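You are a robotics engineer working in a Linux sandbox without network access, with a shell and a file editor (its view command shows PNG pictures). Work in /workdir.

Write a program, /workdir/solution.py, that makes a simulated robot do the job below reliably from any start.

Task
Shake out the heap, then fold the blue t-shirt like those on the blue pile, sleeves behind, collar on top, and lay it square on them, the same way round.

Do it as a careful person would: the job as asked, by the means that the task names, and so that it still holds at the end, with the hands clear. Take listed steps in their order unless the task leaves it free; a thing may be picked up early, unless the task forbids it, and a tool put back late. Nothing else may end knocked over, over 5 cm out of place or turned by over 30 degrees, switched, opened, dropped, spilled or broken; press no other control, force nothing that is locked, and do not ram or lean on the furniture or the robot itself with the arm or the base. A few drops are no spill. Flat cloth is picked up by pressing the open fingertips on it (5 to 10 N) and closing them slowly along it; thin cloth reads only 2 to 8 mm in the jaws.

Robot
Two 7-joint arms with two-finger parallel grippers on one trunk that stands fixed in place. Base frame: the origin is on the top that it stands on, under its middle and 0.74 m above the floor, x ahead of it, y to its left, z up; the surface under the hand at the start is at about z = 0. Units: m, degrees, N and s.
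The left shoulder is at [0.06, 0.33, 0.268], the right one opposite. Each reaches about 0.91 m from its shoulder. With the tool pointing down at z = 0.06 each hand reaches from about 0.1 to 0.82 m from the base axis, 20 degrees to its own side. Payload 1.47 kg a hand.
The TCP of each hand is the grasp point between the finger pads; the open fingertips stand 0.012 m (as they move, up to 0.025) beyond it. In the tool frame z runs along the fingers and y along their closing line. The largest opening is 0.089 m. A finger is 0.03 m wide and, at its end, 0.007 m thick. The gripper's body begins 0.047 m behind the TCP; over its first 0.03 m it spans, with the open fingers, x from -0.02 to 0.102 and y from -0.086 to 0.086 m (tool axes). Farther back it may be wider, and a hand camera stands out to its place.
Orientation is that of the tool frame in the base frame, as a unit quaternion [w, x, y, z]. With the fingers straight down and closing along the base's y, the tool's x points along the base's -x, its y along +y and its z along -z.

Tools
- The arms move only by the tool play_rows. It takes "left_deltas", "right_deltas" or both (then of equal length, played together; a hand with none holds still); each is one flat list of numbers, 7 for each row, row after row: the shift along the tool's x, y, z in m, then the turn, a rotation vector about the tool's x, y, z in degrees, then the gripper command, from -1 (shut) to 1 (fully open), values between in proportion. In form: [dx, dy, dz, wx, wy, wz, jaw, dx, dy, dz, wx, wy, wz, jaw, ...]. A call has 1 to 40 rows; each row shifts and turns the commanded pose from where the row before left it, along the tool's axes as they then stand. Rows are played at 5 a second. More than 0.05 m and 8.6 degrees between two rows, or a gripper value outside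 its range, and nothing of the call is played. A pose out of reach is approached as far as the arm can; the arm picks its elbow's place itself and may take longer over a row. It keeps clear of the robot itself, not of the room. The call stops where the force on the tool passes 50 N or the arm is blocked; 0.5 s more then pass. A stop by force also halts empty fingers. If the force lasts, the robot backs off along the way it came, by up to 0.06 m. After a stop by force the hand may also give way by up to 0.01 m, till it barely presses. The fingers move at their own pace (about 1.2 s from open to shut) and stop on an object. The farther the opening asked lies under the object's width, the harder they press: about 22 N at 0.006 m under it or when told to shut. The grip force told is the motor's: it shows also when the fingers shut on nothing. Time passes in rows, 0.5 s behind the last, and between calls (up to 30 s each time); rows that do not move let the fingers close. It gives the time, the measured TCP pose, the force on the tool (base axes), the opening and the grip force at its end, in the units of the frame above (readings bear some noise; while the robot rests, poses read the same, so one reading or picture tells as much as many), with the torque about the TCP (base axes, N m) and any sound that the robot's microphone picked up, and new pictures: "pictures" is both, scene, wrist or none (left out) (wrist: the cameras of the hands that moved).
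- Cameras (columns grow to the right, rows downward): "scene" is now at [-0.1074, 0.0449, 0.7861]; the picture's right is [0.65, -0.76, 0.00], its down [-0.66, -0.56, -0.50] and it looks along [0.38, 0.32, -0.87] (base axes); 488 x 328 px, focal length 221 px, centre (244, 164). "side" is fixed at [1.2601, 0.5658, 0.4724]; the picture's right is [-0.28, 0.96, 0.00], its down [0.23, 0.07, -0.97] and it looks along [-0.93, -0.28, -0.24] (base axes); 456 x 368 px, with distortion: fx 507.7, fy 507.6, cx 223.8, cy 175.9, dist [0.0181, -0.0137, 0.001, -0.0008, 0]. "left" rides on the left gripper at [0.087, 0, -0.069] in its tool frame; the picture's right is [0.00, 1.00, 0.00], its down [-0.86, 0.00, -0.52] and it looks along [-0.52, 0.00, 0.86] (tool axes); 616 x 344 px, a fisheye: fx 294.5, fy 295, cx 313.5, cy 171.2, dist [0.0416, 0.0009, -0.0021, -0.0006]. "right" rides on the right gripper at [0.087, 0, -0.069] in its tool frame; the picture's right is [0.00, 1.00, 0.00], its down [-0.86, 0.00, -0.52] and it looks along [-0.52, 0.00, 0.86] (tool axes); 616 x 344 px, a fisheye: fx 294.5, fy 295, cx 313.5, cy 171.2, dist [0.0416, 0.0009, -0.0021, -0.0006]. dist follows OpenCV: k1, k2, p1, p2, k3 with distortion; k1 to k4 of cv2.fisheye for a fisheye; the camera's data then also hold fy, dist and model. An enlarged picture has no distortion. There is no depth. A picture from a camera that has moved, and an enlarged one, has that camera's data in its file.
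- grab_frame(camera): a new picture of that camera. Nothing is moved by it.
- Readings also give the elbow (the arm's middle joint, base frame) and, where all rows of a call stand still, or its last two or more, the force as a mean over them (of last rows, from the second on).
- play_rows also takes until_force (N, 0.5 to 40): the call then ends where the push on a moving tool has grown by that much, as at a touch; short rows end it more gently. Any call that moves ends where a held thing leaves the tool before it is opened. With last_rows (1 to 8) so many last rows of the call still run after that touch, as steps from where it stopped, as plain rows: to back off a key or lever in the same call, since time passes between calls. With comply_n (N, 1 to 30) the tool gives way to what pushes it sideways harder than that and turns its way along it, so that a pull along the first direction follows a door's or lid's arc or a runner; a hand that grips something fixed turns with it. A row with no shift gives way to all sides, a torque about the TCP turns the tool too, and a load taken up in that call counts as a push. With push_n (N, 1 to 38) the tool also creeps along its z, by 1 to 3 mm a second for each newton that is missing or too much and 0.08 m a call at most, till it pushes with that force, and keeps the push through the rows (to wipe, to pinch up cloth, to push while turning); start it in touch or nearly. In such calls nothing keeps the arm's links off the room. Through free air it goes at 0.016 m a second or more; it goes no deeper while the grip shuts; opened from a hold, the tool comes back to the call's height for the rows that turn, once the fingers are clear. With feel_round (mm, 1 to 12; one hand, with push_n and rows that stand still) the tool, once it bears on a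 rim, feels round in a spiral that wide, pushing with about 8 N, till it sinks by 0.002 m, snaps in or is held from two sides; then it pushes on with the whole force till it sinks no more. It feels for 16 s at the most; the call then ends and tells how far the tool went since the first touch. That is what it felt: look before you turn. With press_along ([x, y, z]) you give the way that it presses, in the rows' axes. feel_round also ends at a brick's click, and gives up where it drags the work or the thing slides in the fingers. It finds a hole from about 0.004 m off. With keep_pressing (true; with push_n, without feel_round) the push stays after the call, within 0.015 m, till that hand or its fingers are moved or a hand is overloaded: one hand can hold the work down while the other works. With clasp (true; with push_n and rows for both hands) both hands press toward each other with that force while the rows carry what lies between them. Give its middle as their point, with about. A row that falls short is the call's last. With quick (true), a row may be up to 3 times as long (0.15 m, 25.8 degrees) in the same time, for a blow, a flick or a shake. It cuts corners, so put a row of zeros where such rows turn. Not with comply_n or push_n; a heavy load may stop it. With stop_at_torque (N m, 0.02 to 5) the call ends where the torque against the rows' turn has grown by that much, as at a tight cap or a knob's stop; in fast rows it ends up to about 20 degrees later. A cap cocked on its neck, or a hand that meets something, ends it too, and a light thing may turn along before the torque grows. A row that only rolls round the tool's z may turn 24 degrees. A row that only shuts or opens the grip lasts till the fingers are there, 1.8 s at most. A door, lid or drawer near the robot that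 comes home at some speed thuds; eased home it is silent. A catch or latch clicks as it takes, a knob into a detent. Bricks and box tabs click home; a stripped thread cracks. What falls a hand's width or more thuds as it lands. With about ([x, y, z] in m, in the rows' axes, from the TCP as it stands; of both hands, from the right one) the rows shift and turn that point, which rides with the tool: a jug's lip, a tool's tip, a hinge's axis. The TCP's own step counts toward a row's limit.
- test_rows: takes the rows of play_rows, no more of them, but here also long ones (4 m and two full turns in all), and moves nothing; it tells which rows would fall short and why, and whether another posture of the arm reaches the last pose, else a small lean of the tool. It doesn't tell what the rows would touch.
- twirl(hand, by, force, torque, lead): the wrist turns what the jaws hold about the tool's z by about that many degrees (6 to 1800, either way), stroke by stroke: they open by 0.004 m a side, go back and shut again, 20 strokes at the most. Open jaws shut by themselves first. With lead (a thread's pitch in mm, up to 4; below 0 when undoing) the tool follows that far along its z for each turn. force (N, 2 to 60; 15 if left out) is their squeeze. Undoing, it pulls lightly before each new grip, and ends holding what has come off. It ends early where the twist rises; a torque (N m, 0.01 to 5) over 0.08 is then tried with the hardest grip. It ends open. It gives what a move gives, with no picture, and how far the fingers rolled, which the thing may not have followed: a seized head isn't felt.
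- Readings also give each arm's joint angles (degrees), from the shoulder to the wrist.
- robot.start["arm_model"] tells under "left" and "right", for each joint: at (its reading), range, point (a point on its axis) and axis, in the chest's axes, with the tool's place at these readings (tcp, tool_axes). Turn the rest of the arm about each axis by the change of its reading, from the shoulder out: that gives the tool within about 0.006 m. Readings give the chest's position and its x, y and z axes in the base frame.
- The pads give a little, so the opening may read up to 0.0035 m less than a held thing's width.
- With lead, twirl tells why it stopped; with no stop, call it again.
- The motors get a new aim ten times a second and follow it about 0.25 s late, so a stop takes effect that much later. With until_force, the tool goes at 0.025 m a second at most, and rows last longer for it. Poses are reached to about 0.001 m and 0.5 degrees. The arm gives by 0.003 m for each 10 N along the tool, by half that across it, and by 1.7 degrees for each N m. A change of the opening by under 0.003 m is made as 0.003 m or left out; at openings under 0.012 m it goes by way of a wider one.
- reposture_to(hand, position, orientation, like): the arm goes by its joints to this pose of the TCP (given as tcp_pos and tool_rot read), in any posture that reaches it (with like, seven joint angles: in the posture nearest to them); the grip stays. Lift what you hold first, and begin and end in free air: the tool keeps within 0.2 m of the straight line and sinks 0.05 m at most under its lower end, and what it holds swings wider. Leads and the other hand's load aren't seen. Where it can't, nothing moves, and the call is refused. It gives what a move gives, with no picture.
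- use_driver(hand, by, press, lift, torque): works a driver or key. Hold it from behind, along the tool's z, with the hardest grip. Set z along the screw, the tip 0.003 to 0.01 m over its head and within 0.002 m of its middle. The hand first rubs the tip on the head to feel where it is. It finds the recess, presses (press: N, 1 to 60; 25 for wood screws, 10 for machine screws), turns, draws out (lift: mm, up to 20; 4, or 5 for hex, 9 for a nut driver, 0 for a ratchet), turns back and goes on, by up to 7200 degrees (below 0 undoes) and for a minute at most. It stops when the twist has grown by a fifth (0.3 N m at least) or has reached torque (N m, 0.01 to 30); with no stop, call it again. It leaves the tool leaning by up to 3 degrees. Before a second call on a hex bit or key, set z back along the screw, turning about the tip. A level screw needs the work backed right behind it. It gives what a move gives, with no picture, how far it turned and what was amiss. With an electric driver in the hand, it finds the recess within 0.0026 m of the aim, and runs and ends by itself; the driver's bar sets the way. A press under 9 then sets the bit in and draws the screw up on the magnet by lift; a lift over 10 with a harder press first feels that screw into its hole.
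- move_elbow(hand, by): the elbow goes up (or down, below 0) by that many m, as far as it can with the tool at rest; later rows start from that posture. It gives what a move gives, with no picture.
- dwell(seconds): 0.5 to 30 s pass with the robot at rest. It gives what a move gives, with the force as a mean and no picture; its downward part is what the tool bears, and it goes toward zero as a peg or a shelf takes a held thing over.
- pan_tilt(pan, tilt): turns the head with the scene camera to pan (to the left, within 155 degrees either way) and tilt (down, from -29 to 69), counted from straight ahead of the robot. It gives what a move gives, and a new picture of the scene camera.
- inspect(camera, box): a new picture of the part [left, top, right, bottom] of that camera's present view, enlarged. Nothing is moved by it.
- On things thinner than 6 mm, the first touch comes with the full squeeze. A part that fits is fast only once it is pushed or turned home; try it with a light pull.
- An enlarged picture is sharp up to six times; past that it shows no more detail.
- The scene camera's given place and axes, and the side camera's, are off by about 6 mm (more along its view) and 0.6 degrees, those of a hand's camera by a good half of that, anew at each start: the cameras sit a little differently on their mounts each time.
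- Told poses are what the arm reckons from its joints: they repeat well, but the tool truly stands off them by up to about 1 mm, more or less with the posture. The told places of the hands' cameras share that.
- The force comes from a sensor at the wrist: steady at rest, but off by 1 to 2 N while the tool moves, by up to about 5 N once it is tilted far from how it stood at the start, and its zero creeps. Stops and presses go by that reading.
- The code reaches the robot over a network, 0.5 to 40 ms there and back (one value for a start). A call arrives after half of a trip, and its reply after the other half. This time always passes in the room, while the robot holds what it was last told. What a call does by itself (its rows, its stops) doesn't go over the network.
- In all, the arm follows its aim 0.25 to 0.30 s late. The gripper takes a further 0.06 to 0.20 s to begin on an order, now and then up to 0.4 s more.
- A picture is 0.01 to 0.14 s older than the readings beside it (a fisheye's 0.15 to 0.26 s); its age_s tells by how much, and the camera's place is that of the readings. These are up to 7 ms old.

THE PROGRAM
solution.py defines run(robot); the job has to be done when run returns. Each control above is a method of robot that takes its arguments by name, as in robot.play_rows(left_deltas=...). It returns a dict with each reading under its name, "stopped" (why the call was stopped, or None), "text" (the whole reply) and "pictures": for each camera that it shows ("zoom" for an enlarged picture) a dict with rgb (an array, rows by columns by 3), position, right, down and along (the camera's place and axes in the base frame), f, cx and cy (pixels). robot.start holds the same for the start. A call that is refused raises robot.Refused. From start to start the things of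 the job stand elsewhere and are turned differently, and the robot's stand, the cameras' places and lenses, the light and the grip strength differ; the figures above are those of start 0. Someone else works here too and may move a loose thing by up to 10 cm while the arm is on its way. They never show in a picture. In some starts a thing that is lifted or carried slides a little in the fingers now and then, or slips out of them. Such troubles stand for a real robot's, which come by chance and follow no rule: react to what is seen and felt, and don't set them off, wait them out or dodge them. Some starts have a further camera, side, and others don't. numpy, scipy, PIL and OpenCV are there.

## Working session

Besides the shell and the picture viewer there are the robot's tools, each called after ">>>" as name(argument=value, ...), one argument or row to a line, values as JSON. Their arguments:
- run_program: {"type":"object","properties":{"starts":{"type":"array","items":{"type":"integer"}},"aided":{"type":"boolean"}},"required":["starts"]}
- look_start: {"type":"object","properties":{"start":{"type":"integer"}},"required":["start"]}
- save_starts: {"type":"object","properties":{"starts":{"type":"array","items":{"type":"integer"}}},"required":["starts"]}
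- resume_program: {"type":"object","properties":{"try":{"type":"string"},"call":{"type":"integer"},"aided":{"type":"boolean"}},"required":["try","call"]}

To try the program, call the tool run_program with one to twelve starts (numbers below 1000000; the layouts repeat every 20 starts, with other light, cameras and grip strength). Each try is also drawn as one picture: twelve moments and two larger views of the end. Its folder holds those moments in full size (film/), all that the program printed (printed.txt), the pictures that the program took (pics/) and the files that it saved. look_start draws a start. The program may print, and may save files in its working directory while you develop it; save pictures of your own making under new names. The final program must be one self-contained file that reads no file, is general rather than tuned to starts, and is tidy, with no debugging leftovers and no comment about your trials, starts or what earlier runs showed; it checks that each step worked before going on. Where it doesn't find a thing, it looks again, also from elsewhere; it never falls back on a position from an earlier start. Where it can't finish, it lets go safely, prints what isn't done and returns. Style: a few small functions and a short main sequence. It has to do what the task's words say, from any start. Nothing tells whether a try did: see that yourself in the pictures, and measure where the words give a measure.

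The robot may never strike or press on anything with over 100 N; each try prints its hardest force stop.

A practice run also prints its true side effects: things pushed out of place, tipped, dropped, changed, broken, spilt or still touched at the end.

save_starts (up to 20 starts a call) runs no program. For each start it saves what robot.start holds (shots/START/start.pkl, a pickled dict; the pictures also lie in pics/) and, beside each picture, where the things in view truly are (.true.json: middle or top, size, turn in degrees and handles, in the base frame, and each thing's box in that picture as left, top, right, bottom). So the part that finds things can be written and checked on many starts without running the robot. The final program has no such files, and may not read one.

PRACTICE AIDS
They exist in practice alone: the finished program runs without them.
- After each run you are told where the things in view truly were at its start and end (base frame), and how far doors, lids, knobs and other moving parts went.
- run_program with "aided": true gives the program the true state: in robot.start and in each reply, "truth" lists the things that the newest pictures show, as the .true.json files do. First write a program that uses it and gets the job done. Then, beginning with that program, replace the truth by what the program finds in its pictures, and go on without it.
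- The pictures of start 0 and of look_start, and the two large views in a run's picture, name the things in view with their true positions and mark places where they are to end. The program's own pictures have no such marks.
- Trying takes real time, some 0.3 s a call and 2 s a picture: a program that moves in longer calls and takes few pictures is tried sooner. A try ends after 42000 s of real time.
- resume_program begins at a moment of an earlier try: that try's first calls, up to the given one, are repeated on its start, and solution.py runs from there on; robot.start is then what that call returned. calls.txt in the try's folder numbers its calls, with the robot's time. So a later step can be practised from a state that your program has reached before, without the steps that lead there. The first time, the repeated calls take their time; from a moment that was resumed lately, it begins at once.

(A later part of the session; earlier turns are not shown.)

```bash
cd /workdir; cat dev/lib1.py
```

```text
import time, pickle, json
import numpy as np, cv2
from scipy import ndimage
from scipy.spatial.transform import Rotation as Rot
from scipy.optimize import least_squares

HANDS = ("left", "right")
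SIDE = {"left": 1, "right": -1}
OTHER = {"left": "right", "right": "left"}
LOG = open("log.txt", "w")
def log(*a):
    print(*[np.round(v, 3).tolist() if isinstance(v, (np.ndarray, float)) else v for v in a], file=LOG, flush=True)

def tool(yaw, pitch=0.0, roll=0.0):
    return Rot.from_euler("ZYX", [yaw, -pitch, 180], degrees=True) * Rot.from_euler("z", roll, degrees=True)

def azimuth(h, p):
    return float(np.degrees(np.arctan2(p[1] - SIDE[h] * 0.33, p[0] - 0.06)))

def jaw_for(width):
    return float(np.clip(width / 0.0445 - 1, -1, 1))

class Stop(Exception): pass

class Bot:
    def __init__(s, robot):
        s.r = robot; s.last = dict(robot.start); s.t0 = time.time(); s.k = 0; s.truth = {}
        s.jaw = {h: (-1.0 if s.last[h + "_grip_width"] < 0.025 else jaw_for(s.last[h + "_grip_width"])) for h in HANDS}
        s.note(robot.start)
    def note(s, out):
        s.last.update({k: v for k, v in out.items() if k != "pictures"})
        for t in out.get("truth") or []: s.truth[t["name"]] = t
        return out
    def pos(s, h): return np.array(s.last[h + "_tcp_pos"], float)
    def rot(s, h):
        w, x, y, z = s.last[h + "_tool_rot"]; return Rot.from_quat([x, y, z, w])
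    def width(s, h): return s.last[h + "_grip_width"]
    def rows(s, h, poses):
        p, R = s.pos(h), s.rot(h); out = []
        for q, Q, jaw in poses:
            d = R.inv().apply(q - p); w = (R.inv() * Q).as_rotvec(degrees=True)
            out += list(np.where(abs(d) < 1e-9, 0, d)) + list(np.where(abs(w) < 1e-7, 0, w)) + [jaw]
            p, R = q, Q
        return [float(v) for v in out]
    def path(s, legs, step, turn):
        hands = [h for h in HANDS if any(h in l for l in legs)]
        cur = {h: (s.pos(h), s.rot(h), s.jaw[h]) for h in hands}
        tracks = {h: [] for h in hands}
        for leg in legs:
            goal = {}
            for h in hands:
                g = list(leg.get(h, ())) + [None] * 3
                goal[h] = tuple(c if v is None else v for c, v in zip(cur[h], g))
                goal[h] = (np.array(goal[h][0], float),) + goal[h][1:]
            n = leg.get("n", 1)
            for h in hands:
                n = max(n, int(np.ceil(np.linalg.norm(goal[h][0] - cur[h][0]) / leg.get("step", step) - 1e-6)),
                        int(np.ceil(np.degrees((cur[h][1].inv() * goal[h][1]).magnitude()) / leg.get("turn", turn) - 1e-6)))
            for h in hands:
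                rv = (cur[h][1].inv() * goal[h][1]).as_rotvec()
                for k in range(1, n + 1):
                    t = k / n
                    tracks[h].append((cur[h][0] + (goal[h][0] - cur[h][0]) * t, cur[h][1] * Rot.from_rotvec(rv * t), goal[h][2]))
            cur = goal
        return tracks
    def go(s, *legs, step=0.045, turn=8.0, **kw):
        tracks = s.path(legs, step, turn)
        n = len(next(iter(tracks.values()))); t0 = s.last["time"]
        for i in range(0, n, 40):
            out = s.note(s.r.play_rows(**{h + "_deltas": s.rows(h, t[i:i + 40]) for h, t in tracks.items()}, **kw))
            for h, t in tracks.items(): s.jaw[h] = t[i:i + 40][-1][2]
            if out["stopped"]:
                log("   stopped:", out["stopped"][:120])
                if "as much as was asked" not in out["stopped"]: raise Stop(out["stopped"])
                break
        for h, t in tracks.items():
            e = np.linalg.norm(t[-1][0] - s.pos(h))
            if e > 0.006 and not out["stopped"]: log("   short", h, float(e), t[-1][0], out["text"].split("\n")[-1][:150])
        if s.last["time"] - t0 > n * 0.2 + 1.5: log("   slow: rows", n, "took", float(s.last["time"] - t0))
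        return out
    def fast(s, *legs, step=0.08, turn=16, **kw):
        return s.go(*legs, step=step, turn=turn, quick=True, **kw)
    def say(s, tag):
        L = s.last
        log(f"[{tag}] t={L['time']} wall={time.time()-s.t0:.0f}", *[f"\n    {h} p={L[h+'_tcp_pos']} w={L[h+'_grip_width']} F={L[h+'_force']} q={np.round(L[h+'_joint angles']).astype(int).tolist()}" for h in HANDS])
    def snap(s, tag, camera="scene", box=None):
        out = s.note(s.r.inspect(camera=camera, box=box) if box else s.r.grab_frame(camera=camera))
        pic = next(iter(out["pictures"].values())); s.k += 1
        pickle.dump(dict(pic=pic, truth=s.truth, last={k: v for k, v in s.last.items() if k not in ("pictures", "text")}), open(f"s{s.k:03d}_{tag}.pkl", "wb"))
        t = s.truth.get("blue t-shirt")
        if t: log("   snap", s.k, tag, "own", t["own_corners"], "neck", t["neck"], "open", t["lies_open"], "top", t["top_z"])
        return pic

def fk(h, q):
    sg = -SIDE[h]
    pts = np.array([[0, 0, 0], [0, 0, 0], [0, 0, .293], [.0525, 0, .293], [-.025, 0, .6355], [-.025, 0, .6355], [-.101, 0, .7325]]) + [0.06, -sg * 0.33, 0.268]
    R = np.eye(3); t = np.zeros(3)
    for k, (p, d) in enumerate(zip(pts, np.radians(q))):
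        Q = Rot.from_rotvec(np.array([0, 1.0, 0] if k % 2 else [0, 0, sg]) * d).as_matrix()
        t = t + R @ (p - Q @ p); R = R @ Q
    return R @ (pts[6] + [0, 0, 0.1497]) + t, R @ np.diag([-1.0, -1, 1])

LO = np.array([-170, -112, -170, 0, -170, -92, -170.]); HI = np.array([170, 114, 170, 178, 170, 175, 170.])
def ik(h, p, R):
    az = azimuth(h, p) * -SIDE[h]; best = None
    for q5, q6, q7 in [(0, 80, 90), (0, 80, -90)]:
        def f(q):
            P, T = fk(h, q)
            return np.r_[(P - p) * 100, (Rot.from_matrix(T) * R.inv()).as_rotvec() * 30, q[2] * 0.002, q[4] * 0.0005, q[6] * 0.0005]
        r = least_squares(f, np.clip([az, 10, 0, 90, q5, q6, q7], LO + 1, HI - 1), bounds=(LO, HI), max_nfev=40)
        if best is None or r.cost < best.cost: best = r
    return best.x, best.cost
def repose(b, h, p, R):
    q, c = ik(h, np.array(p, float), R)
    x, y, z, w = R.as_quat()
    return b.note(b.r.reposture_to(hand=h, position=[float(v) for v in p], orientation=[float(w), float(x), float(y), float(z)], like=[float(v) for v in q]))

def project(pic, P):
    d = np.asarray(P, float) - pic["position"]
    x, y, z = d @ pic["right"], d @ pic["down"], d @ pic["along"]
    if pic.get("model") == "fisheye":
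        r = np.hypot(x, y) + 1e-9; th = np.arctan2(r, z); k = pic["dist"]
        s = th * (1 + k[0] * th**2 + k[1] * th**4 + k[2] * th**6 + k[3] * th**8) / r
    else: s = 1 / np.maximum(z, 1e-6)
    return np.stack([pic["cx"] + pic["f"] * x * s, pic["cy"] + pic.get("fy", pic["f"]) * y * s], -1)

RES = 0.002
GX, GY = np.meshgrid(np.arange(0.70, -0.1, -RES), np.arange(0.76, -0.76, -RES), indexing="ij")
def top_view(pic, z=0.0):
    uv = project(pic, np.stack([GX, GY, np.full_like(GX, z)], -1)).astype(np.float32) - 0.5
    return cv2.remap(np.ascontiguousarray(pic["rgb"]), uv[..., 0], uv[..., 1], cv2.INTER_LINEAR)
def blue(rgb):
    c = cv2.GaussianBlur(rgb, (0, 0), 0.8).astype(np.float32)
    return (c[..., 2] - c[..., 0]) / (c[..., 2] + c[..., 0] + 12) > 0.24
def table_box(pic, x0=0.03, x1=0.66, y=0.42):
    uv = project(pic, [[x, s * y, 0] for x in (x0, x1) for s in (-1, 1)]); H, W = pic["rgb"].shape[:2]
    lo = np.maximum(uv.min(0), 0); hi = np.minimum(uv.max(0), [W, H])
    return [int(lo[0]), int(lo[1]), int(hi[0]), int(hi[1])]

def start_no(robot):
    key = list(robot.start["left_tcp_pos"]) + [robot.start["pictures"]["scene"]["f"] / 1000]
    return min(STARTS, key=lambda k: np.linalg.norm(np.array(STARTS[k]) - key))
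STARTS = {3: [0.3719, 0.4332, 0.3139, 0.2466], 8: [0.3602, 0.5133, 0.3856, 0.1943], 5: [0.4166, 0.4861, 0.2896, 0.2309], 17: [0.3835, 0.5107, 0.3822, 0.2381], 21: [0.363, 0.4455, 0.3764, 0.187], 9: [0.3972, 0.4767, 0.3158, 0.1855], 2: [0.3393, 0.4119, 0.369, 0.2298], 11: [0.3522, 0.5354, 0.3668, 0.2062], 13: [0.4387, 0.4668, 0.2801, 0.2354], 6: [0.3252, 0.4663, 0.3852, 0.2268], 14: [0.3046, 0.4716, 0.3848, 0.2476], 19: [0.3324, 0.4171, 0.3701, 0.2204], 30: [0.453, 0.4724, 0.2777, 0.1874], 7: [0.3657, 0.526, 0.3099, 0.2034], 0: [0.353, 0.5321, 0.3708, 0.2206], 20: [0.4362, 0.4687, 0.2914, 0.1894], 10: [0.4113, 0.4649, 0.3225, 0.185], 18: [0.3648, 0.5269, 0.3436, 0.245], 15: [0.4335, 0.472, 0.2916, 0.1952], 32: [0.3516, 0.4655, 0.3387, 0.2146], 12: [0.4229, 0.482, 0.2831, 0.2222], 16: [0.4466, 0.4847, 0.2898, 0.1915], 4: [0.3677, 0.4965, 0.3259, 0.2008], 1: [0.3868, 0.4751, 0.2906, 0.2024]}
```

```bash
cd /workdir; cat dev/unf.py dev/e6.py
```

```text
def largest(m, seed=None):
    lab, n = ndimage.label(m)
    if not n: return m
    return lab == 1 + np.argmax(ndimage.sum(m if seed is None else seed, lab, range(1, n + 1)))

def shirt_mask(pic):
    m = blue(top_view(pic)) & (GX < 0.61) & (GY < 0.335) & (GY > -0.5)
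    return ndimage.binary_fill_holes(largest(ndimage.binary_opening(m, iterations=1)))

WZ, WY = np.meshgrid(np.arange(0.8, 0.0, -0.004), np.arange(0.5, -0.5, -0.004), indexing="ij")
def wall_view(pic, x):
    uv = project(pic, np.stack([np.full_like(WY, x), WY, WZ], -1)).astype(np.float32) - 0.5
    return cv2.remap(np.ascontiguousarray(pic["rgb"]), uv[..., 0], uv[..., 1], cv2.INTER_LINEAR)

def hanging(pic, x, y, top):
    m = ndimage.binary_opening(blue(wall_view(pic, x)), iterations=1)
    seed = (abs(WY - y) < 0.1) & (WZ > top - 0.25) & (WZ < top)
    if (m & seed).sum() < 50: return None
    return ndimage.binary_fill_holes(largest(m, m & seed))

def look(b, tag): return b.snap(tag, "scene", b.box)

def inward(mask, t, depth=0.02):
    P = np.c_[GX[mask], GY[mask]]
    d = P[np.linalg.norm(P - t, axis=1) < 0.05].mean(0) - t; d /= np.linalg.norm(d)
    return t + d * depth, d

def tip_of(mask, way, depth=0.02):
    P = np.c_[GX[mask], GY[mask]]
    return inward(mask, P[np.argmax(P @ np.array(way))], depth)

def near_yaw(d, ref):
    return ref + (np.degrees(np.arctan2(d[1], d[0])) - ref + 90) % 180 - 90

def pinch(b, spots, z=0.0245, width=0.07):
    """spots: hand -> (xy, yaw)"""
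    at = lambda z: {h: ([xy[0], xy[1], z], tool(yaw), jaw_for(width)) for h, (xy, yaw) in spots.items()}
    b.fast(at(0.13), dict(at(z + 0.035), step=0.04), dict(at(z + 0.008), step=0.02))
    for attempt in range(3):
        try:
            b.go(at(z), {h: (None, None, -1) for h in spots}); break
        except Stop as e:
            if "left the tool" not in str(e): raise
    b.say("pinched")
    return all(b.width(h) > 0.0015 for h in spots)

def park(h, z=0.35):
    return ([0.40, 0.47 * SIDE[h], z], tool(-30 * SIDE[h]), 1)

def both(x, half, z, pitch, yaw=45, y=0.0):
    return {h: ([x, y + half * SIDE[h], z], tool(-yaw * SIDE[h], pitch)) for h in HANDS}

def hang(b, h):
    s = SIDE[h]; o = OTHER[h]
    b.fast({h: (b.pos(h) + [0, 0, 0.08],), o: (None, None, 1)}, {h: ([0.36, 0.0, 0.42], tool(-50 * s, 25)), o: park(o)}, {h: ([0.36, -0.08 * s, 0.84], tool(-52 * s, 80))}, {h: (), "n": 2})
    m = hanging(b.snap("hang"), 0.38, -0.1 * s, 0.84)
    L = 0.0 if m is None or b.width(h) < 0.001 else 0.84 - WZ[m].min()
    log("length", L); return L

def lay_tip(b, h, L):
    s = SIDE[h]; z = max(0.09, L - 0.33)
    b.fast({h: ([0.37, -0.17 * s, L + 0.03], tool(-55 * s, np.interp(L, [0.4, 0.75], [10, 70])))}, {h: ([0.39, 0.05 * s, (L + 2 * z) / 3], tool(-45 * s, 10)), "step": 0.06}, {h: ([0.40, 0.28 * s, z], tool(-20 * s, 0)), "step": 0.06})
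    b.say("laid")

def pick_tip(b, h):
    xy, d = tip_of(shirt_mask(look(b, "tip")), [0, SIDE[h]]); log("tip", xy, d)
    return pinch(b, {h: (xy, near_yaw(d, azimuth(h, xy) - 10 * SIDE[h]))})

def pick_heap(b):
    m = shirt_mask(look(b, "heap"))
    free = 1 - cv2.GaussianBlur(m.astype(np.float32), (0, 0), 15)
    score = np.where(m & (GY < 0.29), free - 0.5 * (GX - GX[m].mean()), -9); k = np.unravel_index(np.argmax(score), m.shape)
    xy, d = inward(m, np.array([GX[k], GY[k]])); h = "right" if xy[1] < 0.2 else "left"; log("heap tip", xy, d, h)
    return h if pinch(b, {h: (xy, near_yaw(d, azimuth(h, xy)))}) else None

def stretch(b, guess, z=0.64, x=0.38, pitch=50):
    low = {h: (b.pos(h) + [0, 0, 0.10],) for h in HANDS if b.pos(h)[2] < 0.1}
    b.fast(*([low] if low else []), both(x, guess / 2 - 0.03, z, pitch))
    b.go(both(x, guess / 2 + 0.07, z, pitch), step=0.005, until_force=3.0)
    span = (b.pos("left") - b.pos("right"))[1]; b.say("taut"); log("span", span)
    b.go(both(x, span * 0.93 / 2, z, pitch))
    m = hanging(b.snap("spread"), x + 0.02, 0, z)
    k = np.argmin(np.where(m, WZ, 9)); depth, y = z - WZ.flat[k], WY.flat[k]; log("flap", depth, y)
    return span * 0.93, depth, y

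def lay_flap(b, span, depth):
    b.fast(both(0.29, span / 2, depth + 0.04, 25), both(0.42, span / 2, depth * 0.5, 5), both(0.58, span / 2, 0.10, 0), step=0.06); b.say("flap laid")
def run(robot):
    b = Bot(robot)
    try: main(b, robot)
    except (Stop, robot.Refused) as e: log("ABORT", e); b.say("abort")

VAR = {0: ("T", 0), 1: ("T", 1), 10: ("T", 2), 12: ("side", 0), 20: ("side", 0), 21: ("sh", 0), 30: ("sh", 0), 32: ("T", 3), 2: ("T", 1), 3: ("T", 0), 7: ("side", 0), 5: ("sh", 0)}
def main(b, robot):
    no = start_no(robot); goal, fv = VAR[no]; log("start", no, goal, fv)
    for h in HANDS: repose(b, h, *park(h)[:2])
    b.box = table_box(b.note(robot.pan_tilt(pan=0, tilt=50))["pictures"]["scene"])
    h = pick_heap(b)
    for k in range(4):
        L = hang(b, h); lay_tip(b, h, L); h = OTHER[h]
        if not pick_tip(b, h): return
        if L > 0.62:
            span, depth, y = stretch(b, L)
            if depth > 0.35 and span > 0.66: break
    else: return
    hem = "left" if y > 0 else "right"; h = hem if goal == "T" else OTHER[hem]; keep = OTHER[h]
    lay_flap(b, span, depth); m = shirt_mask(look(b, "flap"))
    b.fast({h: ([0.55, 0.27 * SIDE[h], 0.08],)}, {h: (None, None, 1), "n": 3}, {h: ([0.5, 0.35 * SIDE[h], 0.25],)})
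    m = shirt_mask(look(b, "released")); xy, d = tip_of(m, [-1, 0.25 * SIDE[hem]])
    if goal == "sh":
        t, _ = tip_of(m, [-1, 0.25 * SIDE[hem]], 0); edge = m ^ ndimage.binary_erosion(m); P = np.c_[GX[edge], GY[edge]]
        P = P[(abs(np.linalg.norm(P - t, axis=1) - 0.14) < 0.004) & ((P[:, 1] - t[1]) * SIDE[hem] < 0)]
        xy, d = inward(m, P[np.argmin(P[:, 0])], 0.012); d = np.array([d[1], -d[0]])
    log("third", xy, d)
    if not pinch(b, {h: (xy, near_yaw(d, azimuth(h, xy)))}): return
    span, depth, y = stretch(b, {"T": 0.63, "side": 0.49, "sh": 0.53}[goal], z=0.72, x=0.40, pitch=65)
    if goal == "T":
        half = span / 2; z = depth + 0.05
        b.fast(both(0.56, half, z, 45), {"left": (), "right": (), "n": 4}, step=0.05)
        pts = {0: [(0.42, 0), (0.28, 0), (0.28, -0.06), (0.29, -0.19), (0.36, -0.31), (0.46, -0.42)],
               1: [(0.42, 0), (0.28, -0.03), (0.28, -0.16), (0.32, -0.29), (0.42, -0.39)],
               2: [(0.47, 0), (0.37, 0), (0.28, -0.03), (0.28, -0.15), (0.32, -0.27), (0.42, -0.38)],
               3: [(0.42, 0), (0.28, 0), (0.28, 0), (0.28, -0.13), (0.32, -0.26), (0.42, -0.37)]}[fv]
        b.fast(*[both(x, half, max(z + dz, 0.1), np.interp(z + dz, [0.2, 0.55], [0, 45])) for x, dz in pts], dict(both(0.52, half, 0.07, 0), step=0.06), step=0.149, turn=25)
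        b.say("flung"); look(b, "flung")
        b.go(both(0.585, half, 0.035, 0)); look(b, "laid")
    else:
        half = span / 2; s = SIDE[hem]; lead = 0.10 if goal == "side" else 0.0; yc = 0.36 * s - half * s if goal == "side" else 0.0
        def at(x, z, pitch, k=1.0, yaw=30):
            return {g: ([x - (lead * k if g != hem else 0), yc + half * SIDE[g], z + (lead * (1 - k) if g != hem else 0)], tool(-yaw * SIDE[g], pitch)) for g in HANDS}
        b.fast(at(0.66, 0.62, 70, 0), at(0.68, 0.16, 10, 0), step=0.06); b.snap("over")
        b.go(at(0.5, 0.10, 0), at(0.29, 0.035, 0)); b.say("dragged"); look(b, "dragged")
        if no in (20, 30):
            p0 = {g: b.pos(g) for g in HANDS}; r = {g: 0.075 + (lead if g != hem else 0) for g in HANDS}
            b.go(*[{g: (p0[g] + [r[g] * (1 - np.cos(a)), 0, 0.8 * r[g] * np.sin(a)],) for g in HANDS} for a in np.linspace(0, np.pi, 9)[1:]])
    b.go({g: (None, None, 0.3) for g in HANDS}); b.fast({g: (b.pos(g) + [0, 0, 0.1],) for g in HANDS}, {g: park(g) for g in HANDS})
    b.say("free"); look(b, "free"); b.snap("free")
    b.fast({"left": ([0.5, 0.05, 0.5], tool(0, 20))}); b.snap("above", "left"); b.say("end")
```

```bash
cd /workdir; cat dev/packet.py dev/e10.py
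```

```text
TIP = 0.0245
def wrist_reach(h, p, R):
    z = R.apply([0, 0, 1]); d = p - 0.2467 * z - [0.06, 0.33 * SIDE[h], 0.268]; a = d @ z
    return np.hypot(a, np.linalg.norm(d - a * z) - 0.076)

def tilt(lean):
    return Rot.from_rotvec([lean[1], -lean[0], 0], degrees=True)

def at(h, p, yaw, lean=(0, 0), width=None):
    p = np.array(p, float); az = np.radians(azimuth(h, p)); out = np.array([np.cos(az), np.sin(az)]); best = None
    for extra in sorted(range(-45, 81), key=abs):
        R = tilt(np.add(lean, extra * out)) * tool(yaw); q = p - TIP * R.apply([0, 0, 1]); r = wrist_reach(h, q, R)
        miss = max(r - 0.632, 0.165 - r)
        if best is None or miss < best[0]: best = (miss, q, R)
        if miss < 0: break
    return (*best[1:], None if width is None else jaw_for(width))

def tip(b, h): return b.pos(h) + TIP * b.rot(h).apply([0, 0, 1])

class Frame:
    def __init__(s, origin, yaw):
        s.o = np.array([*origin, 0.0]); s.yaw = yaw; s.R = Rot.from_euler("z", yaw, degrees=True).as_matrix()
    def world(s, u, v, z): return s.o + np.stack(np.broadcast_arrays(u, v, z), -1) @ s.R.T
    def local(s, p): return (p - s.o) @ s.R

def travel(b, goals):
    """Legs to the goals that bow round each hand's own shoulder."""
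    mid = {}
    for h, (p, R, *jaw) in goals.items():
        axis = np.array([0.06, 0.33 * SIDE[h]]); a, c = b.pos(h), np.array(p, float); m = (a + c) / 2
        m[:2] = axis + (m[:2] - axis) * (np.linalg.norm(a[:2] - axis) + np.linalg.norm(c[:2] - axis)) / 2 / np.linalg.norm(m[:2] - axis)
        mid[h] = (m, b.rot(h) * Rot.from_rotvec((b.rot(h).inv() * R).as_rotvec() / 2), *jaw)
    return dict(mid, step=0.1, turn=20), dict(goals, step=0.08, turn=20)

def nip(b, spots, width=0.04, above=0.09):
    """spots: hand -> (xy, yaw[, lean])"""
    for attempt in range(2):
        def over(dz):
            poses = {}
            for h, (xy, yaw, *lean) in spots.items():
                q, R, jaw = at(h, [*xy, dz], yaw, *lean, width=width)
                poses[h] = (q + [0, 0, 0.013 * abs(R.apply([1, 0, 0])[2]) + 0.4 * width * abs(R.apply([0, 1, 0])[2])], R, jaw)
            return poses
        b.fast(*travel(b, over(above)), dict(over(0.035), step=0.04), dict(over(0.008), step=0.02))
        for k in range(3):
            try:
                b.go(over(0), {h: (None, None, -1) for h in spots}); break
            except Stop as e:
                if "left the tool" not in str(e): raise
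        b.say("nipped")
        spots = {h: s for h, s in spots.items() if b.width(h) < 0.001}; width += 0.02; above = 0.04
        if not spots: return
        b.go({h: (b.pos(h) + [0, 0, 0.03],) for h in spots})
    raise Stop("nothing in the jaws")

def let_go(b, hands, width=0.045, rise=0.12):
    b.go({h: (None, None, jaw_for(width)) for h in hands})
    back = {h: b.pos(h) - 0.04 * b.rot(h).apply([0, 0, 1]) for h in hands}
    b.fast(dict({h: (p,) for h, p in back.items()}, step=0.02), {h: (p + [0, 0, rise - 0.04],) for h, p in back.items()})

def aside(b, hands=HANDS, wide=False):
    b.fast(*travel(b, {h: ([0.15, 0.68, 0.33], tool(45)) if h == "left" and wide else ([0.42, 0.45 * SIDE[h], 0.33], tool(-15 * SIDE[h])) for h in hands}))

def points(m): return np.c_[GX[m], GY[m]]
def cloth(pic, y_max=0.335, z=0.004):
    m = blue(top_view(pic, z)) & (GX < 0.66) & (GY < y_max) & (GY > -0.5)
    return ndimage.binary_fill_holes(largest(ndimage.binary_opening(m, iterations=1)))

def pair(x, half, z, yaw, y=0.0, n=1, lean=0):
    return dict({h: at(h, [x, y + half * SIDE[h], z], yaw * SIDE[h], (lean, 0)) for h in HANDS}, n=n)

def lay_body(b):
    half = min((b.pos("left") - b.pos("right"))[1] / 2, 0.30); z = 0.2
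    b.fast(dict(both(0.58, half, 0.50, 40), n=5), dict(both(0.60, half, 0.38, 25), n=3), pair(0.42, half, 0.25, -45, n=4), pair(0.26, half, z, -45, n=4, lean=-25), pair(0.26, half, z, -45, lean=-25))
    for k in range(3):
        P = points(cloth(look(b, "pull"))); far = max(P[abs(P[:, 1] - y) < 0.02, 0].max() for y in (-0.15, 0.15)); log("far", far)
        if far < 0.592: break
        z += 0.03; b.go(pair(0.26, half, z, -45, lean=-25))
    b.fast(pair(0.215, half - 0.02, 0.12, -45, n=3, lean=-30), pair(0.19, 0.24, 0.035, -45, n=3, lean=-25)); look(b, "bodylaid"); let_go(b, HANDS, 0.06); aside(b)

def take_sides(b, below=0.28):
    P = points(cloth(look(b, "body"))); c = {h: P[np.argmax(P @ [1, 0.6 * SIDE[h]])] for h in HANDS}
    u = c["left"] - c["right"]; span = np.linalg.norm(u); u /= span; n = np.array([-u[1], u[0]]); a = np.degrees(np.arctan2(-n[1], -n[0])); log("hem", c["left"], c["right"], span)
    if span < 0.42: raise Stop("hem")
    spots = {}
    for h in HANDS:
        D = P - c[h]; side = (D[abs(D @ n - below + 0.04) < 0.01] @ u * SIDE[h]).max()
        spots[h] = (c[h] + below * n + (side - 0.014) * u * SIDE[h], a - 90 * SIDE[h])
    nip(b, spots)
    return np.linalg.norm(tip(b, "left") - tip(b, "right")) / 2

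Y0 = -0.02
def lay_doubled(b, half):
    P = lambda x, z, n=1: pair(x, half, z, -90, Y0, n)
    b.fast({h: (b.pos(h) + [0, 0, 0.1],) for h in HANDS}, P(0.42, 0.46), step=0.07)
    b.fast(P(0.42, 0.39), P(0.42, 0.51), P(0.42, 0.39), P(0.42, 0.51), P(0.42, 0.45, 3), step=0.13); b.snap("doubled"); b.say("doubled")
    b.fast(P(0.64, 0.40, 5), P(0.65, 0.26, 3), P(0.45, 0.13, 5), P(0.30, 0.04, 4), P(0.245, 0.008, 3))
    let_go(b, HANDS); aside(b)

def collar(m):
    far = np.where(m.any(0), np.where(m, GX, -9).max(0), np.nan); k = int(0.07 / RES)
    notch = np.minimum(np.roll(far, k) - far, np.roll(far, -k) - far); notch[~(notch < 0.06)] = -1
    c = np.argmax(notch + 0.5 * np.nan_to_num(far, nan=-9)); tips = []
    for j in (c - k, c + k):
        w = np.arange(j - 12, j + 13); w = w[far[w] >= np.nanmax(far[w]) - 0.0021]; tips.append([far[w].max(), GY[0, w].mean()])
    return np.array(tips)

def edge_at(P, x, s): return s * (s * P[abs(P[:, 0] - x) < 0.008, 1]).max()
def near_at(P, y): return P[abs(P[:, 1] - y) < 0.012, 0].min()

def fold_side(b, h, P, top, centre):
    s = SIDE[h]; o = OTHER[h]; x = {h: near_at(P, centre + 0.19 * s) + 0.03, o: top[0] - 0.17}
    y = {g: edge_at(P, x[g], s) - 0.012 * s for g in HANDS}; line = {h: centre + 0.148 * s, o: (top[1] + centre) / 2 + 0.148 * s}
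    yaw = {h: -180 * s, o: 0}; yaw[h] = 0; apart = {h: 12, o: -10}; log("side", h, x, y, line)
    nip(b, {g: ((x[g], y[g]), yaw[g], (apart[g], 0)) for g in HANDS}); legs = []
    for a in np.linspace(0, np.pi, 10)[1:]:
        t = (1 - np.cos(a)) / 2
        legs.append({g: at(g, [x[g], y[g] + 2 * (line[g] - y[g]) * t, 0.024 * t + 0.6 * abs(line[g] - y[g]) * np.sin(a)], yaw[g], (apart[g], s * 25 * t)) for g in HANDS})
    b.go(*legs); look(b, "over"); let_go(b, HANDS, 0.04); aside(b)

def fold_sides(b):
    m = cloth(look(b, "flat")); P = points(m); top = collar(m).mean(0); x = near_at(P, top[1]); centre = (edge_at(P, x + 0.04, 1) + edge_at(P, x + 0.04, -1)) / 2
    log("collar", collar(m), "near", x, "centre", centre)
    fold_side(b, "right", P, top, centre); fold_side(b, "left", points(cloth(look(b, "one"))), top, centre)

def place(b, F):
    m = cloth(look(b, "packet")); P = points(m); x = near_at(P, P[:, 1].mean()); ys = {h: edge_at(P, x + 0.05, SIDE[h]) - 0.035 * SIDE[h] for h in HANDS}
    length = collar(m)[:, 0].mean() - x; log("packet", x, ys, length)
    lean = {"left": (0, 0), "right": (0, 20)}
    nip(b, {h: ((near_at(P, ys[h]) + 0.012, ys[h]), 90, lean[h]) for h in HANDS}, 0.05)
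    half = np.linalg.norm((tip(b, "left") - tip(b, "right"))[:2]) / 2
    def Q(u, v, z, n=1, back=0): return dict({h: at(h, F.world(u, v + half * SIDE[h], z), F.yaw + 90, np.add(lean[h], (-back * (h == "left"), 0))) for h in HANDS}, n=n)
    v = (ys["left"] + ys["right"]) / 2 - F.o[1]
    b.fast({h: (b.pos(h) + [0.02, 0, 0.08],) for h in HANDS}, Q(0.26, v, 0.42, 7), Q(0.26, v, 0.44, 2)); b.snap("hanging")
    b.fast(Q(0.22, 0.143, 0.46, 10), Q(0.22, 0.143, 0.46, 3)); b.snap("hanging"); b.say("hanging")
    b.fast(Q(0.02, 0.143, 0.45, 5), Q(0.01, 0.143, 0.40, 2), Q(0.17, 0.143, 0.27, 5), Q(0.30, 0.143, 0.13, 5, 15), Q(0.355, 0.143, 0.06, 4, 30)); b.say("placed"); look(b, "placed")
    let_go(b, HANDS, 0.04); aside(b, wide=True)
def run(robot):
    b = Bot(robot); b.box = table_box(b.snap("first"), x0=0.12, x1=0.68, y=0.55)
    try: main(b, robot)
    except (Stop, robot.Refused) as e: log("ABORT", e); b.say("abort")

def pile_frame(b):
    t = b.truth["folded blue t-shirt"]; F = Frame(t["centre"][:2], t["yaw"] - 90); log("pile", t)
    return Frame(F.world(-0.186, -0.143, 0)[:2], F.yaw)

def main(b, robot):
    lay_body(b); half = take_sides(b); lay_doubled(b, half); fold_sides(b); place(b, pile_frame(b))
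    look(b, "end"); b.fast(*travel(b, {"left": ([0.30, 0.52, 0.33], tool(0, 25))})); b.snap("above", "left"); b.say("end")
```

>>> resume_program(
  try="007_start0",
  call=26,
  aided=true,
)

```text
start 0: the program ran to its end; ended at 143 s after 54 calls; force stops 0; side effects: none; picture: runs/014_start0/film.png
truly, at the start (base frame, m): blue t-shirt middle [0.341, 0.198, 0.044], its own corners (two of the hem, then the upper outer ends) [[0.248, 0.19, 0.004], [0.352, 0.216, 0.002], [0.261, 0.073, 0.012], [0.273, 0.257, 0.001]], the middle of its top edge [0.451, 0.166, 0.005], 12% lying open; folded blue t-shirt middle [0.369, 0.521, 0.029], turned 89.0 degrees; folded blue t-shirt middle [0.364, 0.53, 0.009], turned 87.0 degrees
truly, at the end (base frame, m): blue t-shirt middle [0.408, 0.544, 0.055], its own corners (two of the hem, then the upper outer ends) [[0.381, 0.585, 0.041], [0.313, 0.516, 0.04], [0.406, 0.473, 0.04], [0.344, 0.598, 0.044]], the middle of its top edge [0.215, 0.537, 0.041], 30% lying open; folded blue t-shirt middle [0.369, 0.521, 0.029], turned 89.0 degrees; green shorts middle [0.395, -0.564, 0.04], its own corners (two of the hem, then the upper outer ends) [[0.338, -0.381, 0.031], [0.323, -0.398, 0.042], [0.243, -0.512, 0.033], [0.243, -0.501, 0.043]], the middle of its top edge [0.235, -0.692, 0.049], 33% lying open; folded green shorts middle [0.373, -0.549, 0.024], turned 91.0 degrees; folded blue t-shirt middle [0.364, 0.53, 0.009], turned 87.0 degrees; folded green shorts middle [0.391, -0.534, 0.008], turned 89.0 degrees; laundry tub middle [0.015, 0.585, 0.03], turned 90.0 degrees
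```

```bash
cd /workdir; cat runs/014_start0/log.txt; ls runs/014_start0; cat dev/orth.py dev/sheet.py
```

```text
   snap 1 first own [[0.434, 0.299, 0.283], [0.449, -0.178, 0.251], [0.413, -0.285, 0.704], [0.429, 0.271, 0.728]] neck [0.408, -0.019, 0.578] open 0.12 top 0.747
   snap 2 pull own [[0.617, 0.306, -0.071], [0.62, -0.153, -0.11], [0.253, -0.303, 0.201], [0.284, 0.271, 0.183]] neck [0.277, -0.017, 0.047] open 0.53 top 0.225
far 0.606
   snap 3 pull own [[0.616, 0.308, -0.061], [0.625, -0.157, -0.104], [0.254, -0.303, 0.232], [0.283, 0.269, 0.214]] neck [0.245, -0.018, 0.077] open 0.55 top 0.257
far 0.606
   snap 4 pull own [[0.622, 0.309, -0.031], [0.624, -0.157, -0.076], [0.254, -0.303, 0.26], [0.283, 0.269, 0.243]] neck [0.255, -0.018, 0.106] open 0.54 top 0.286
far 0.606
   snap 5 bodylaid own [[0.584, 0.315, 0.002], [0.623, -0.161, -0.027], [0.183, -0.245, 0.036], [0.217, 0.217, 0.021]] neck [0.22, -0.02, 0.002] open 0.62 top 0.062
   snap 6 body own [[0.584, 0.315, 0.002], [0.623, -0.161, -0.026], [0.184, -0.265, 0.021], [0.219, 0.227, 0.026]] neck [0.22, -0.02, 0.002] open 0.62 top 0.06
hem [0.588, 0.294] [0.602, -0.18] 0.474
[nipped] t=73.0 wall=299 
    left p=[0.312, 0.2574, 0.0272] w=0.0044 F=[1.3, -0.4, 6.1] q=[42, -14, -32, 171, -19, 22, -59] 
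    right p=[0.3244, -0.1989, 0.0269] w=0.004 F=[-0.7, 0.7, 6.4] q=[5, -6, 23, 165, 7, 21, -71]
   snap 7 doubled own [[0.439, 0.253, 0.19], [0.468, -0.211, 0.15], [0.449, -0.283, 0.202], [0.425, 0.212, 0.184]] neck [0.417, -0.037, 0.092] open 0.11 top 0.463
[doubled] t=77.7 wall=410 
    left p=[0.4197, 0.2085, 0.4741] w=0.0044 F=[-0.1, -0.1, -0.9] q=[48, -14, -23, 89, -5, 104, -66] 
    right p=[0.4208, -0.2479, 0.4742] w=0.004 F=[-0.1, 0.6, -0.8] q=[0, -15, 10, 91, 3, 104, -80]
   snap 8 flat own [[0.497, 0.262, 0.019], [0.546, -0.224, 0.012], [0.489, -0.276, 0.017], [0.506, 0.235, 0.023]] neck [0.599, -0.035, 0.002] open 0.52 top 0.033
collar [[0.614, 0.017], [0.612, -0.125]] near 0.238 centre -0.02
side right {'right': np.float64(0.26599999999999957), 'left': np.float64(0.44299999999999984)} {'left': np.float64(-0.29800000000000093), 'right': np.float64(-0.2560000000000009)} {'right': np.float64(-0.16800000000000068), 'left': np.float64(-0.1850000000000007)}
   slow: rows 2 took 2.2
[nipped] t=93.8 wall=623 
    left p=[0.4457, -0.2936, 0.0301] w=0.0024 F=[0.4, 0.7, 2.9] q=[57, 65, -2, 51, 12, 58, 50] 
    right p=[0.2698, -0.2521, 0.0291] w=0.002 F=[0.0, 1.6, 7.2] q=[-9, -22, 42, 174, 23, 30, 8]
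   snap 9 over own [[0.494, 0.256, 0.023], [0.49, -0.178, 0.02], [0.48, -0.085, 0.034], [0.504, 0.23, 0.024]] neck [0.597, -0.043, 0.002] open 0.43 top 0.056
   snap 10 one own [[0.494, 0.256, 0.023], [0.491, -0.178, 0.019], [0.486, -0.078, 0.021], [0.504, 0.23, 0.024]] neck [0.597, -0.043, 0.002] open 0.43 top 0.049
side left {'left': np.float64(0.26399999999999957), 'right': np.float64(0.44299999999999984)} {'left': np.float64(0.20399999999999952), 'right': np.float64(0.22799999999999954)} {'left': np.float64(0.1279999999999993), 'right': np.float64(0.1109999999999993)}
   slow: rows 2 took 2.8
[nipped] t=108.4 wall=796 
    left p=[0.2639, 0.2009, 0.0295] w=0.0032 F=[1.2, 2.4, 8.1] q=[16, -18, 24, 174, 2, 23, 37] 
    right p=[0.4481, 0.2296, 0.0312] w=0.0068 F=[-0.9, -0.4, 6.1] q=[41, 66, 26, 51, -17, 72, 60]
   snap 11 over own [[0.486, 0.005, 0.036], [0.491, -0.166, 0.019], [0.485, -0.065, 0.021], [0.5, -0.005, 0.017]] neck [0.597, -0.037, 0.002] open 0.32 top 0.048
pile {'name': 'folded blue t-shirt', 'centre': [0.364, 0.53, 0.009], 'size': [0.286, 0.372, 0.02], 'yaw': 87.0, 'tilt': 0, 'foot_top_z': [-0.004, 0.022]}
   snap 12 packet own [[0.483, -0.014, 0.039], [0.491, -0.166, 0.019], [0.485, -0.065, 0.021], [0.494, -0.007, 0.018]] neck [0.597, -0.037, 0.002] open 0.33 top 0.048
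packet 0.232 {'left': np.float64(0.08099999999999943), 'right': np.float64(-0.14100000000000082)} 0.38
   short left 0.01 [0.244, 0.081, 0.025] head pan, tilt: [0.1, 49.9]
   slow: rows 2 took 3.1
[nipped] t=122.8 wall=979 
    left p=[0.2488, 0.0765, 0.0315] w=0.0084 F=[0.5, 5.0, 26.9] q=[-13, -9, 72, 160, 22, 24, 128] 
    right p=[0.2542, -0.1468, 0.0327] w=0.0052 F=[1.9, -1.0, 10.0] q=[-2, -18, 46, 169, 62, 30, -103]
   short left 0.01 [0.414, 0.065, 0.464] head pan, tilt: [0.1, 49.9]
   snap 13 hanging own [[0.461, 0.001, 0.196], [0.416, -0.064, 0.154], [0.425, -0.05, 0.21], [0.449, 0.021, 0.18]] neck [0.418, -0.042, 0.084] open 0.09 top 0.462
   snap 14 hanging own [[0.444, 0.578, 0.224], [0.426, 0.527, 0.199], [0.451, 0.506, 0.25], [0.436, 0.595, 0.209]] neck [0.398, 0.531, 0.115] open 0.09 top 0.5
[hanging] t=129.5 wall=1135 
    left p=[0.4048, 0.6363, 0.4858] w=0.0052 F=[0.1, 0.4, -1.1] q=[-36, 6, -6, 66, 0, 108, 45] 
    right p=[0.3893, 0.4011, 0.4733] w=0.0036 F=[0.6, -0.2, -1.9] q=[44, 43, 42, 50, -27, 41, -13]
[placed] t=134.6 wall=1260 
    left p=[0.5525, 0.6302, 0.0817] w=0.0052 F=[0.1, 0.9, 0.9] q=[-25, 55, -1, 58, -12, 94, 63] 
    right p=[0.5206, 0.3935, 0.0762] w=0.004 F=[-0.1, 0.4, -0.5] q=[40, 78, 34, 49, -33, 12, -23]
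   snap 15 placed own [[0.381, 0.585, 0.041], [0.314, 0.516, 0.04], [0.406, 0.473, 0.04], [0.344, 0.598, 0.045]] neck [0.215, 0.537, 0.041] open 0.29 top 0.096
   short left 0.032 [0.572, 0.63, 0.197] head pan, tilt: [0.1, 49.9]
   slow: rows 11 took 4.0
   snap 16 end own [[0.381, 0.585, 0.041], [0.313, 0.516, 0.04], [0.406, 0.473, 0.04], [0.344, 0.598, 0.044]] neck [0.215, 0.537, 0.041] open 0.3 top 0.097
   snap 17 above own [[0.381, 0.585, 0.041], [0.313, 0.516, 0.04], [0.406, 0.473, 0.04], [0.344, 0.598, 0.044]] neck [0.215, 0.537, 0.041] open 0.3 top 0.097
[end] t=142.9 wall=1346 
    left p=[0.3005, 0.5197, 0.3305] w=0.04 F=[-0.2, 0.5, -0.9] q=[-20, -54, -21, 147, -3, 65, -35] 
    right p=[0.4211, -0.4495, 0.3295] w=0.04 F=[-0.3, 0.0, 0.3] q=[-43, -20, 20, 119, 7, 80, -40]
calls.txt
film
film.png
log.txt
pics
printed.txt
s001_first.pkl
s002_pull.pkl
s003_pull.pkl
s004_pull.pkl
s005_bodylaid.pkl
s006_body.pkl
s007_doubled.pkl
s008_flat.pkl
s009_over.pkl
s010_one.pkl
s011_over.pkl
s012_packet.pkl
s013_hanging.pkl
s014_hanging.pkl
s015_placed.pkl
s016_end.pkl
s017_above.pkl
solution.py
import sys,pickle,cv2,re,os,numpy as np
sys.path.insert(0,'/workdir/dev'); from mont import mont; from vis import project
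def orth(f,z=0.003,res=0.001,x=(0.0,0.7),y=(-0.45,0.72),marks=True):
    d=pickle.load(open(f,'rb')); pic=d['pic']
    GX,GY=np.meshgrid(np.arange(x[1],x[0],-res),np.arange(y[1],y[0],-res),indexing='ij')
    uv=project(pic,np.stack([GX,GY,np.full_like(GX,z)],-1)).astype(np.float32)-0.5
    im=cv2.remap(np.ascontiguousarray(pic['rgb'][:,:,::-1]),uv[...,0],uv[...,1],cv2.INTER_CUBIC)
    px=lambda X,Y:(int((y[1]-Y)/res),int((x[1]-X)/res))
    for X in np.arange(0,0.71,0.1):
        for Y in np.arange(-0.7,0.71,0.1):
            cv2.drawMarker(im,px(X,Y),(0,0,0) if abs(Y)>1e-6 else (0,0,255),cv2.MARKER_CROSS,7,1)
    t=d['truth'].get('blue t-shirt')
    if t and marks:
        for P,c in zip(t['own_corners']+[t['neck']],[(0,0,255),(0,128,255),(0,255,0),(255,255,0),(255,0,255)]): cv2.circle(im,px(*P[:2]),5,c,1)
    cv2.putText(im,re.search(r'(\d+_start\d+)',f).group(1)+' '+os.path.basename(f)[1:-4],(3,20),0,0.7,(0,255,255),2)
    return im
if __name__=='__main__':
    cols,w=int(sys.argv[1]),int(sys.argv[2]); mont([orth(f) for f in sys.argv[3:]],'/workdir/v/m.png',cols,w)
import sys,glob,pickle,cv2,os,re,numpy as np
sys.path.insert(0,'/workdir/dev'); from mont import mont; from vis import project
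def draw(f,marks=True):
    d=pickle.load(open(f,'rb')); pic=d['pic']; im=pic['rgb'][:,:,::-1].copy()
    t=d['truth'].get('blue t-shirt')
    if t and marks:
        for P,c in zip(t['own_corners']+[t['neck']],[(0,0,255),(0,128,255),(0,255,0),(255,255,0),(255,0,255)]):
            u=project(pic,np.array(P)); 
            if np.all(np.abs(u)<5000): cv2.circle(im,(int(u[0]),int(u[1])),4,c,1)
    cv2.putText(im,re.search(r'start(\d+)',f).group(1)+' '+os.path.basename(f)[1:-4],(3,16),0,0.6,(0,255,255),2)
    return im
if __name__=='__main__':
    cols,w=int(sys.argv[1]),int(sys.argv[2]); mont([draw(f) for f in sys.argv[3:]],'/workdir/v/m.png',cols,w)
```

View /workdir/runs/014_start0/film.png

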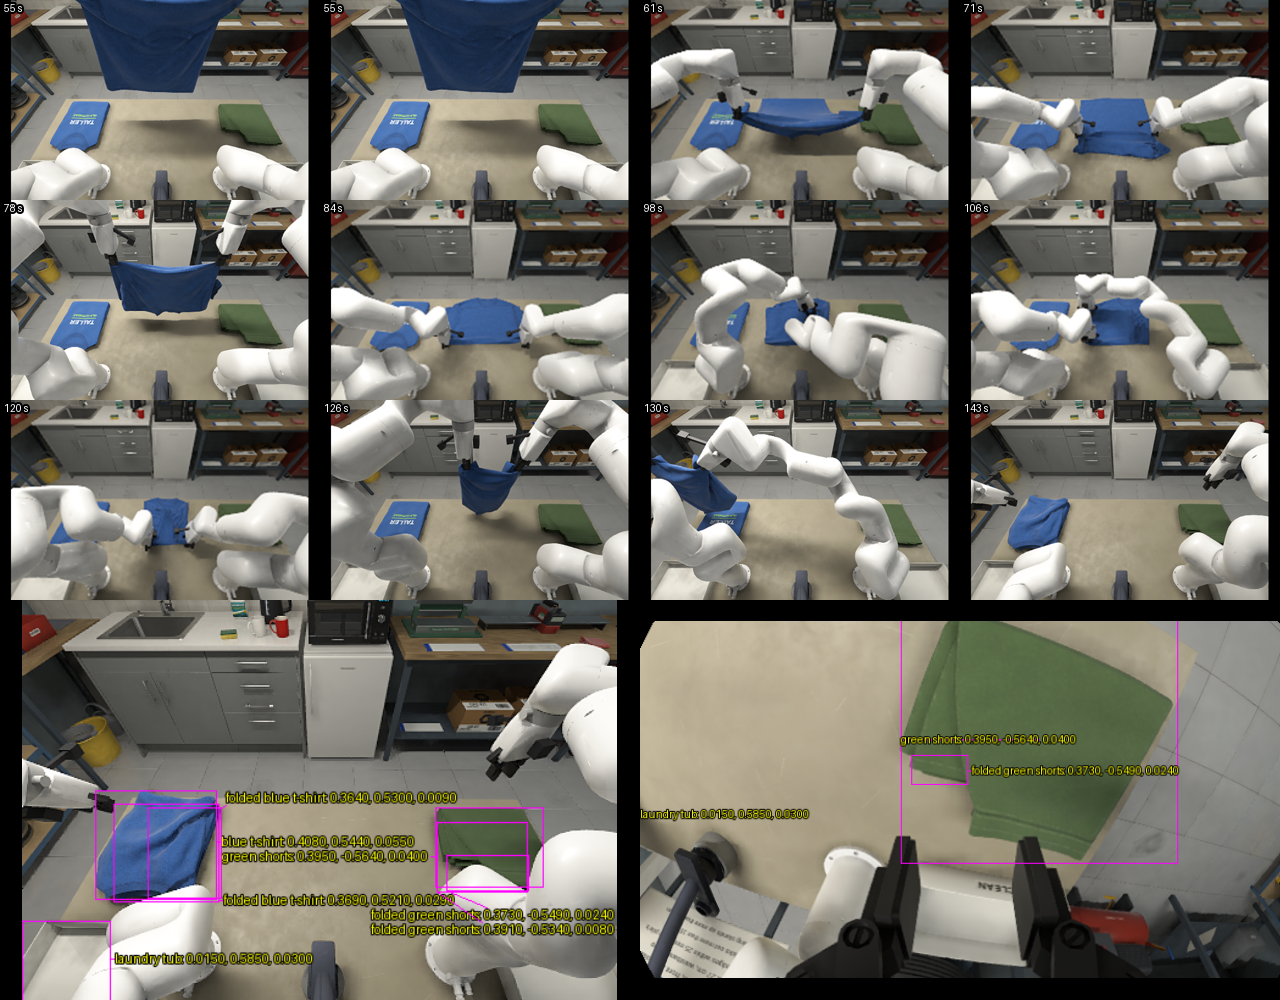

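```bash
cd /workdir; python dev/orth.py 2 900 runs/014_start0/s006*.pkl runs/014_start0/s008*.pkl runs/014_start0/s010*.pkl runs/014_start0/s012*.pkl runs/014_start0/s015*.pkl runs/014_start0/s016*.pkl; cp v/m.png v/a.png; python dev/sheet.py 2 800 runs/014_start0/s007*.pkl runs/014_start0/s013*.pkl runs/014_start0/s014*.pkl runs/014_start0/s017*.pkl
```

```text
(no output)
```

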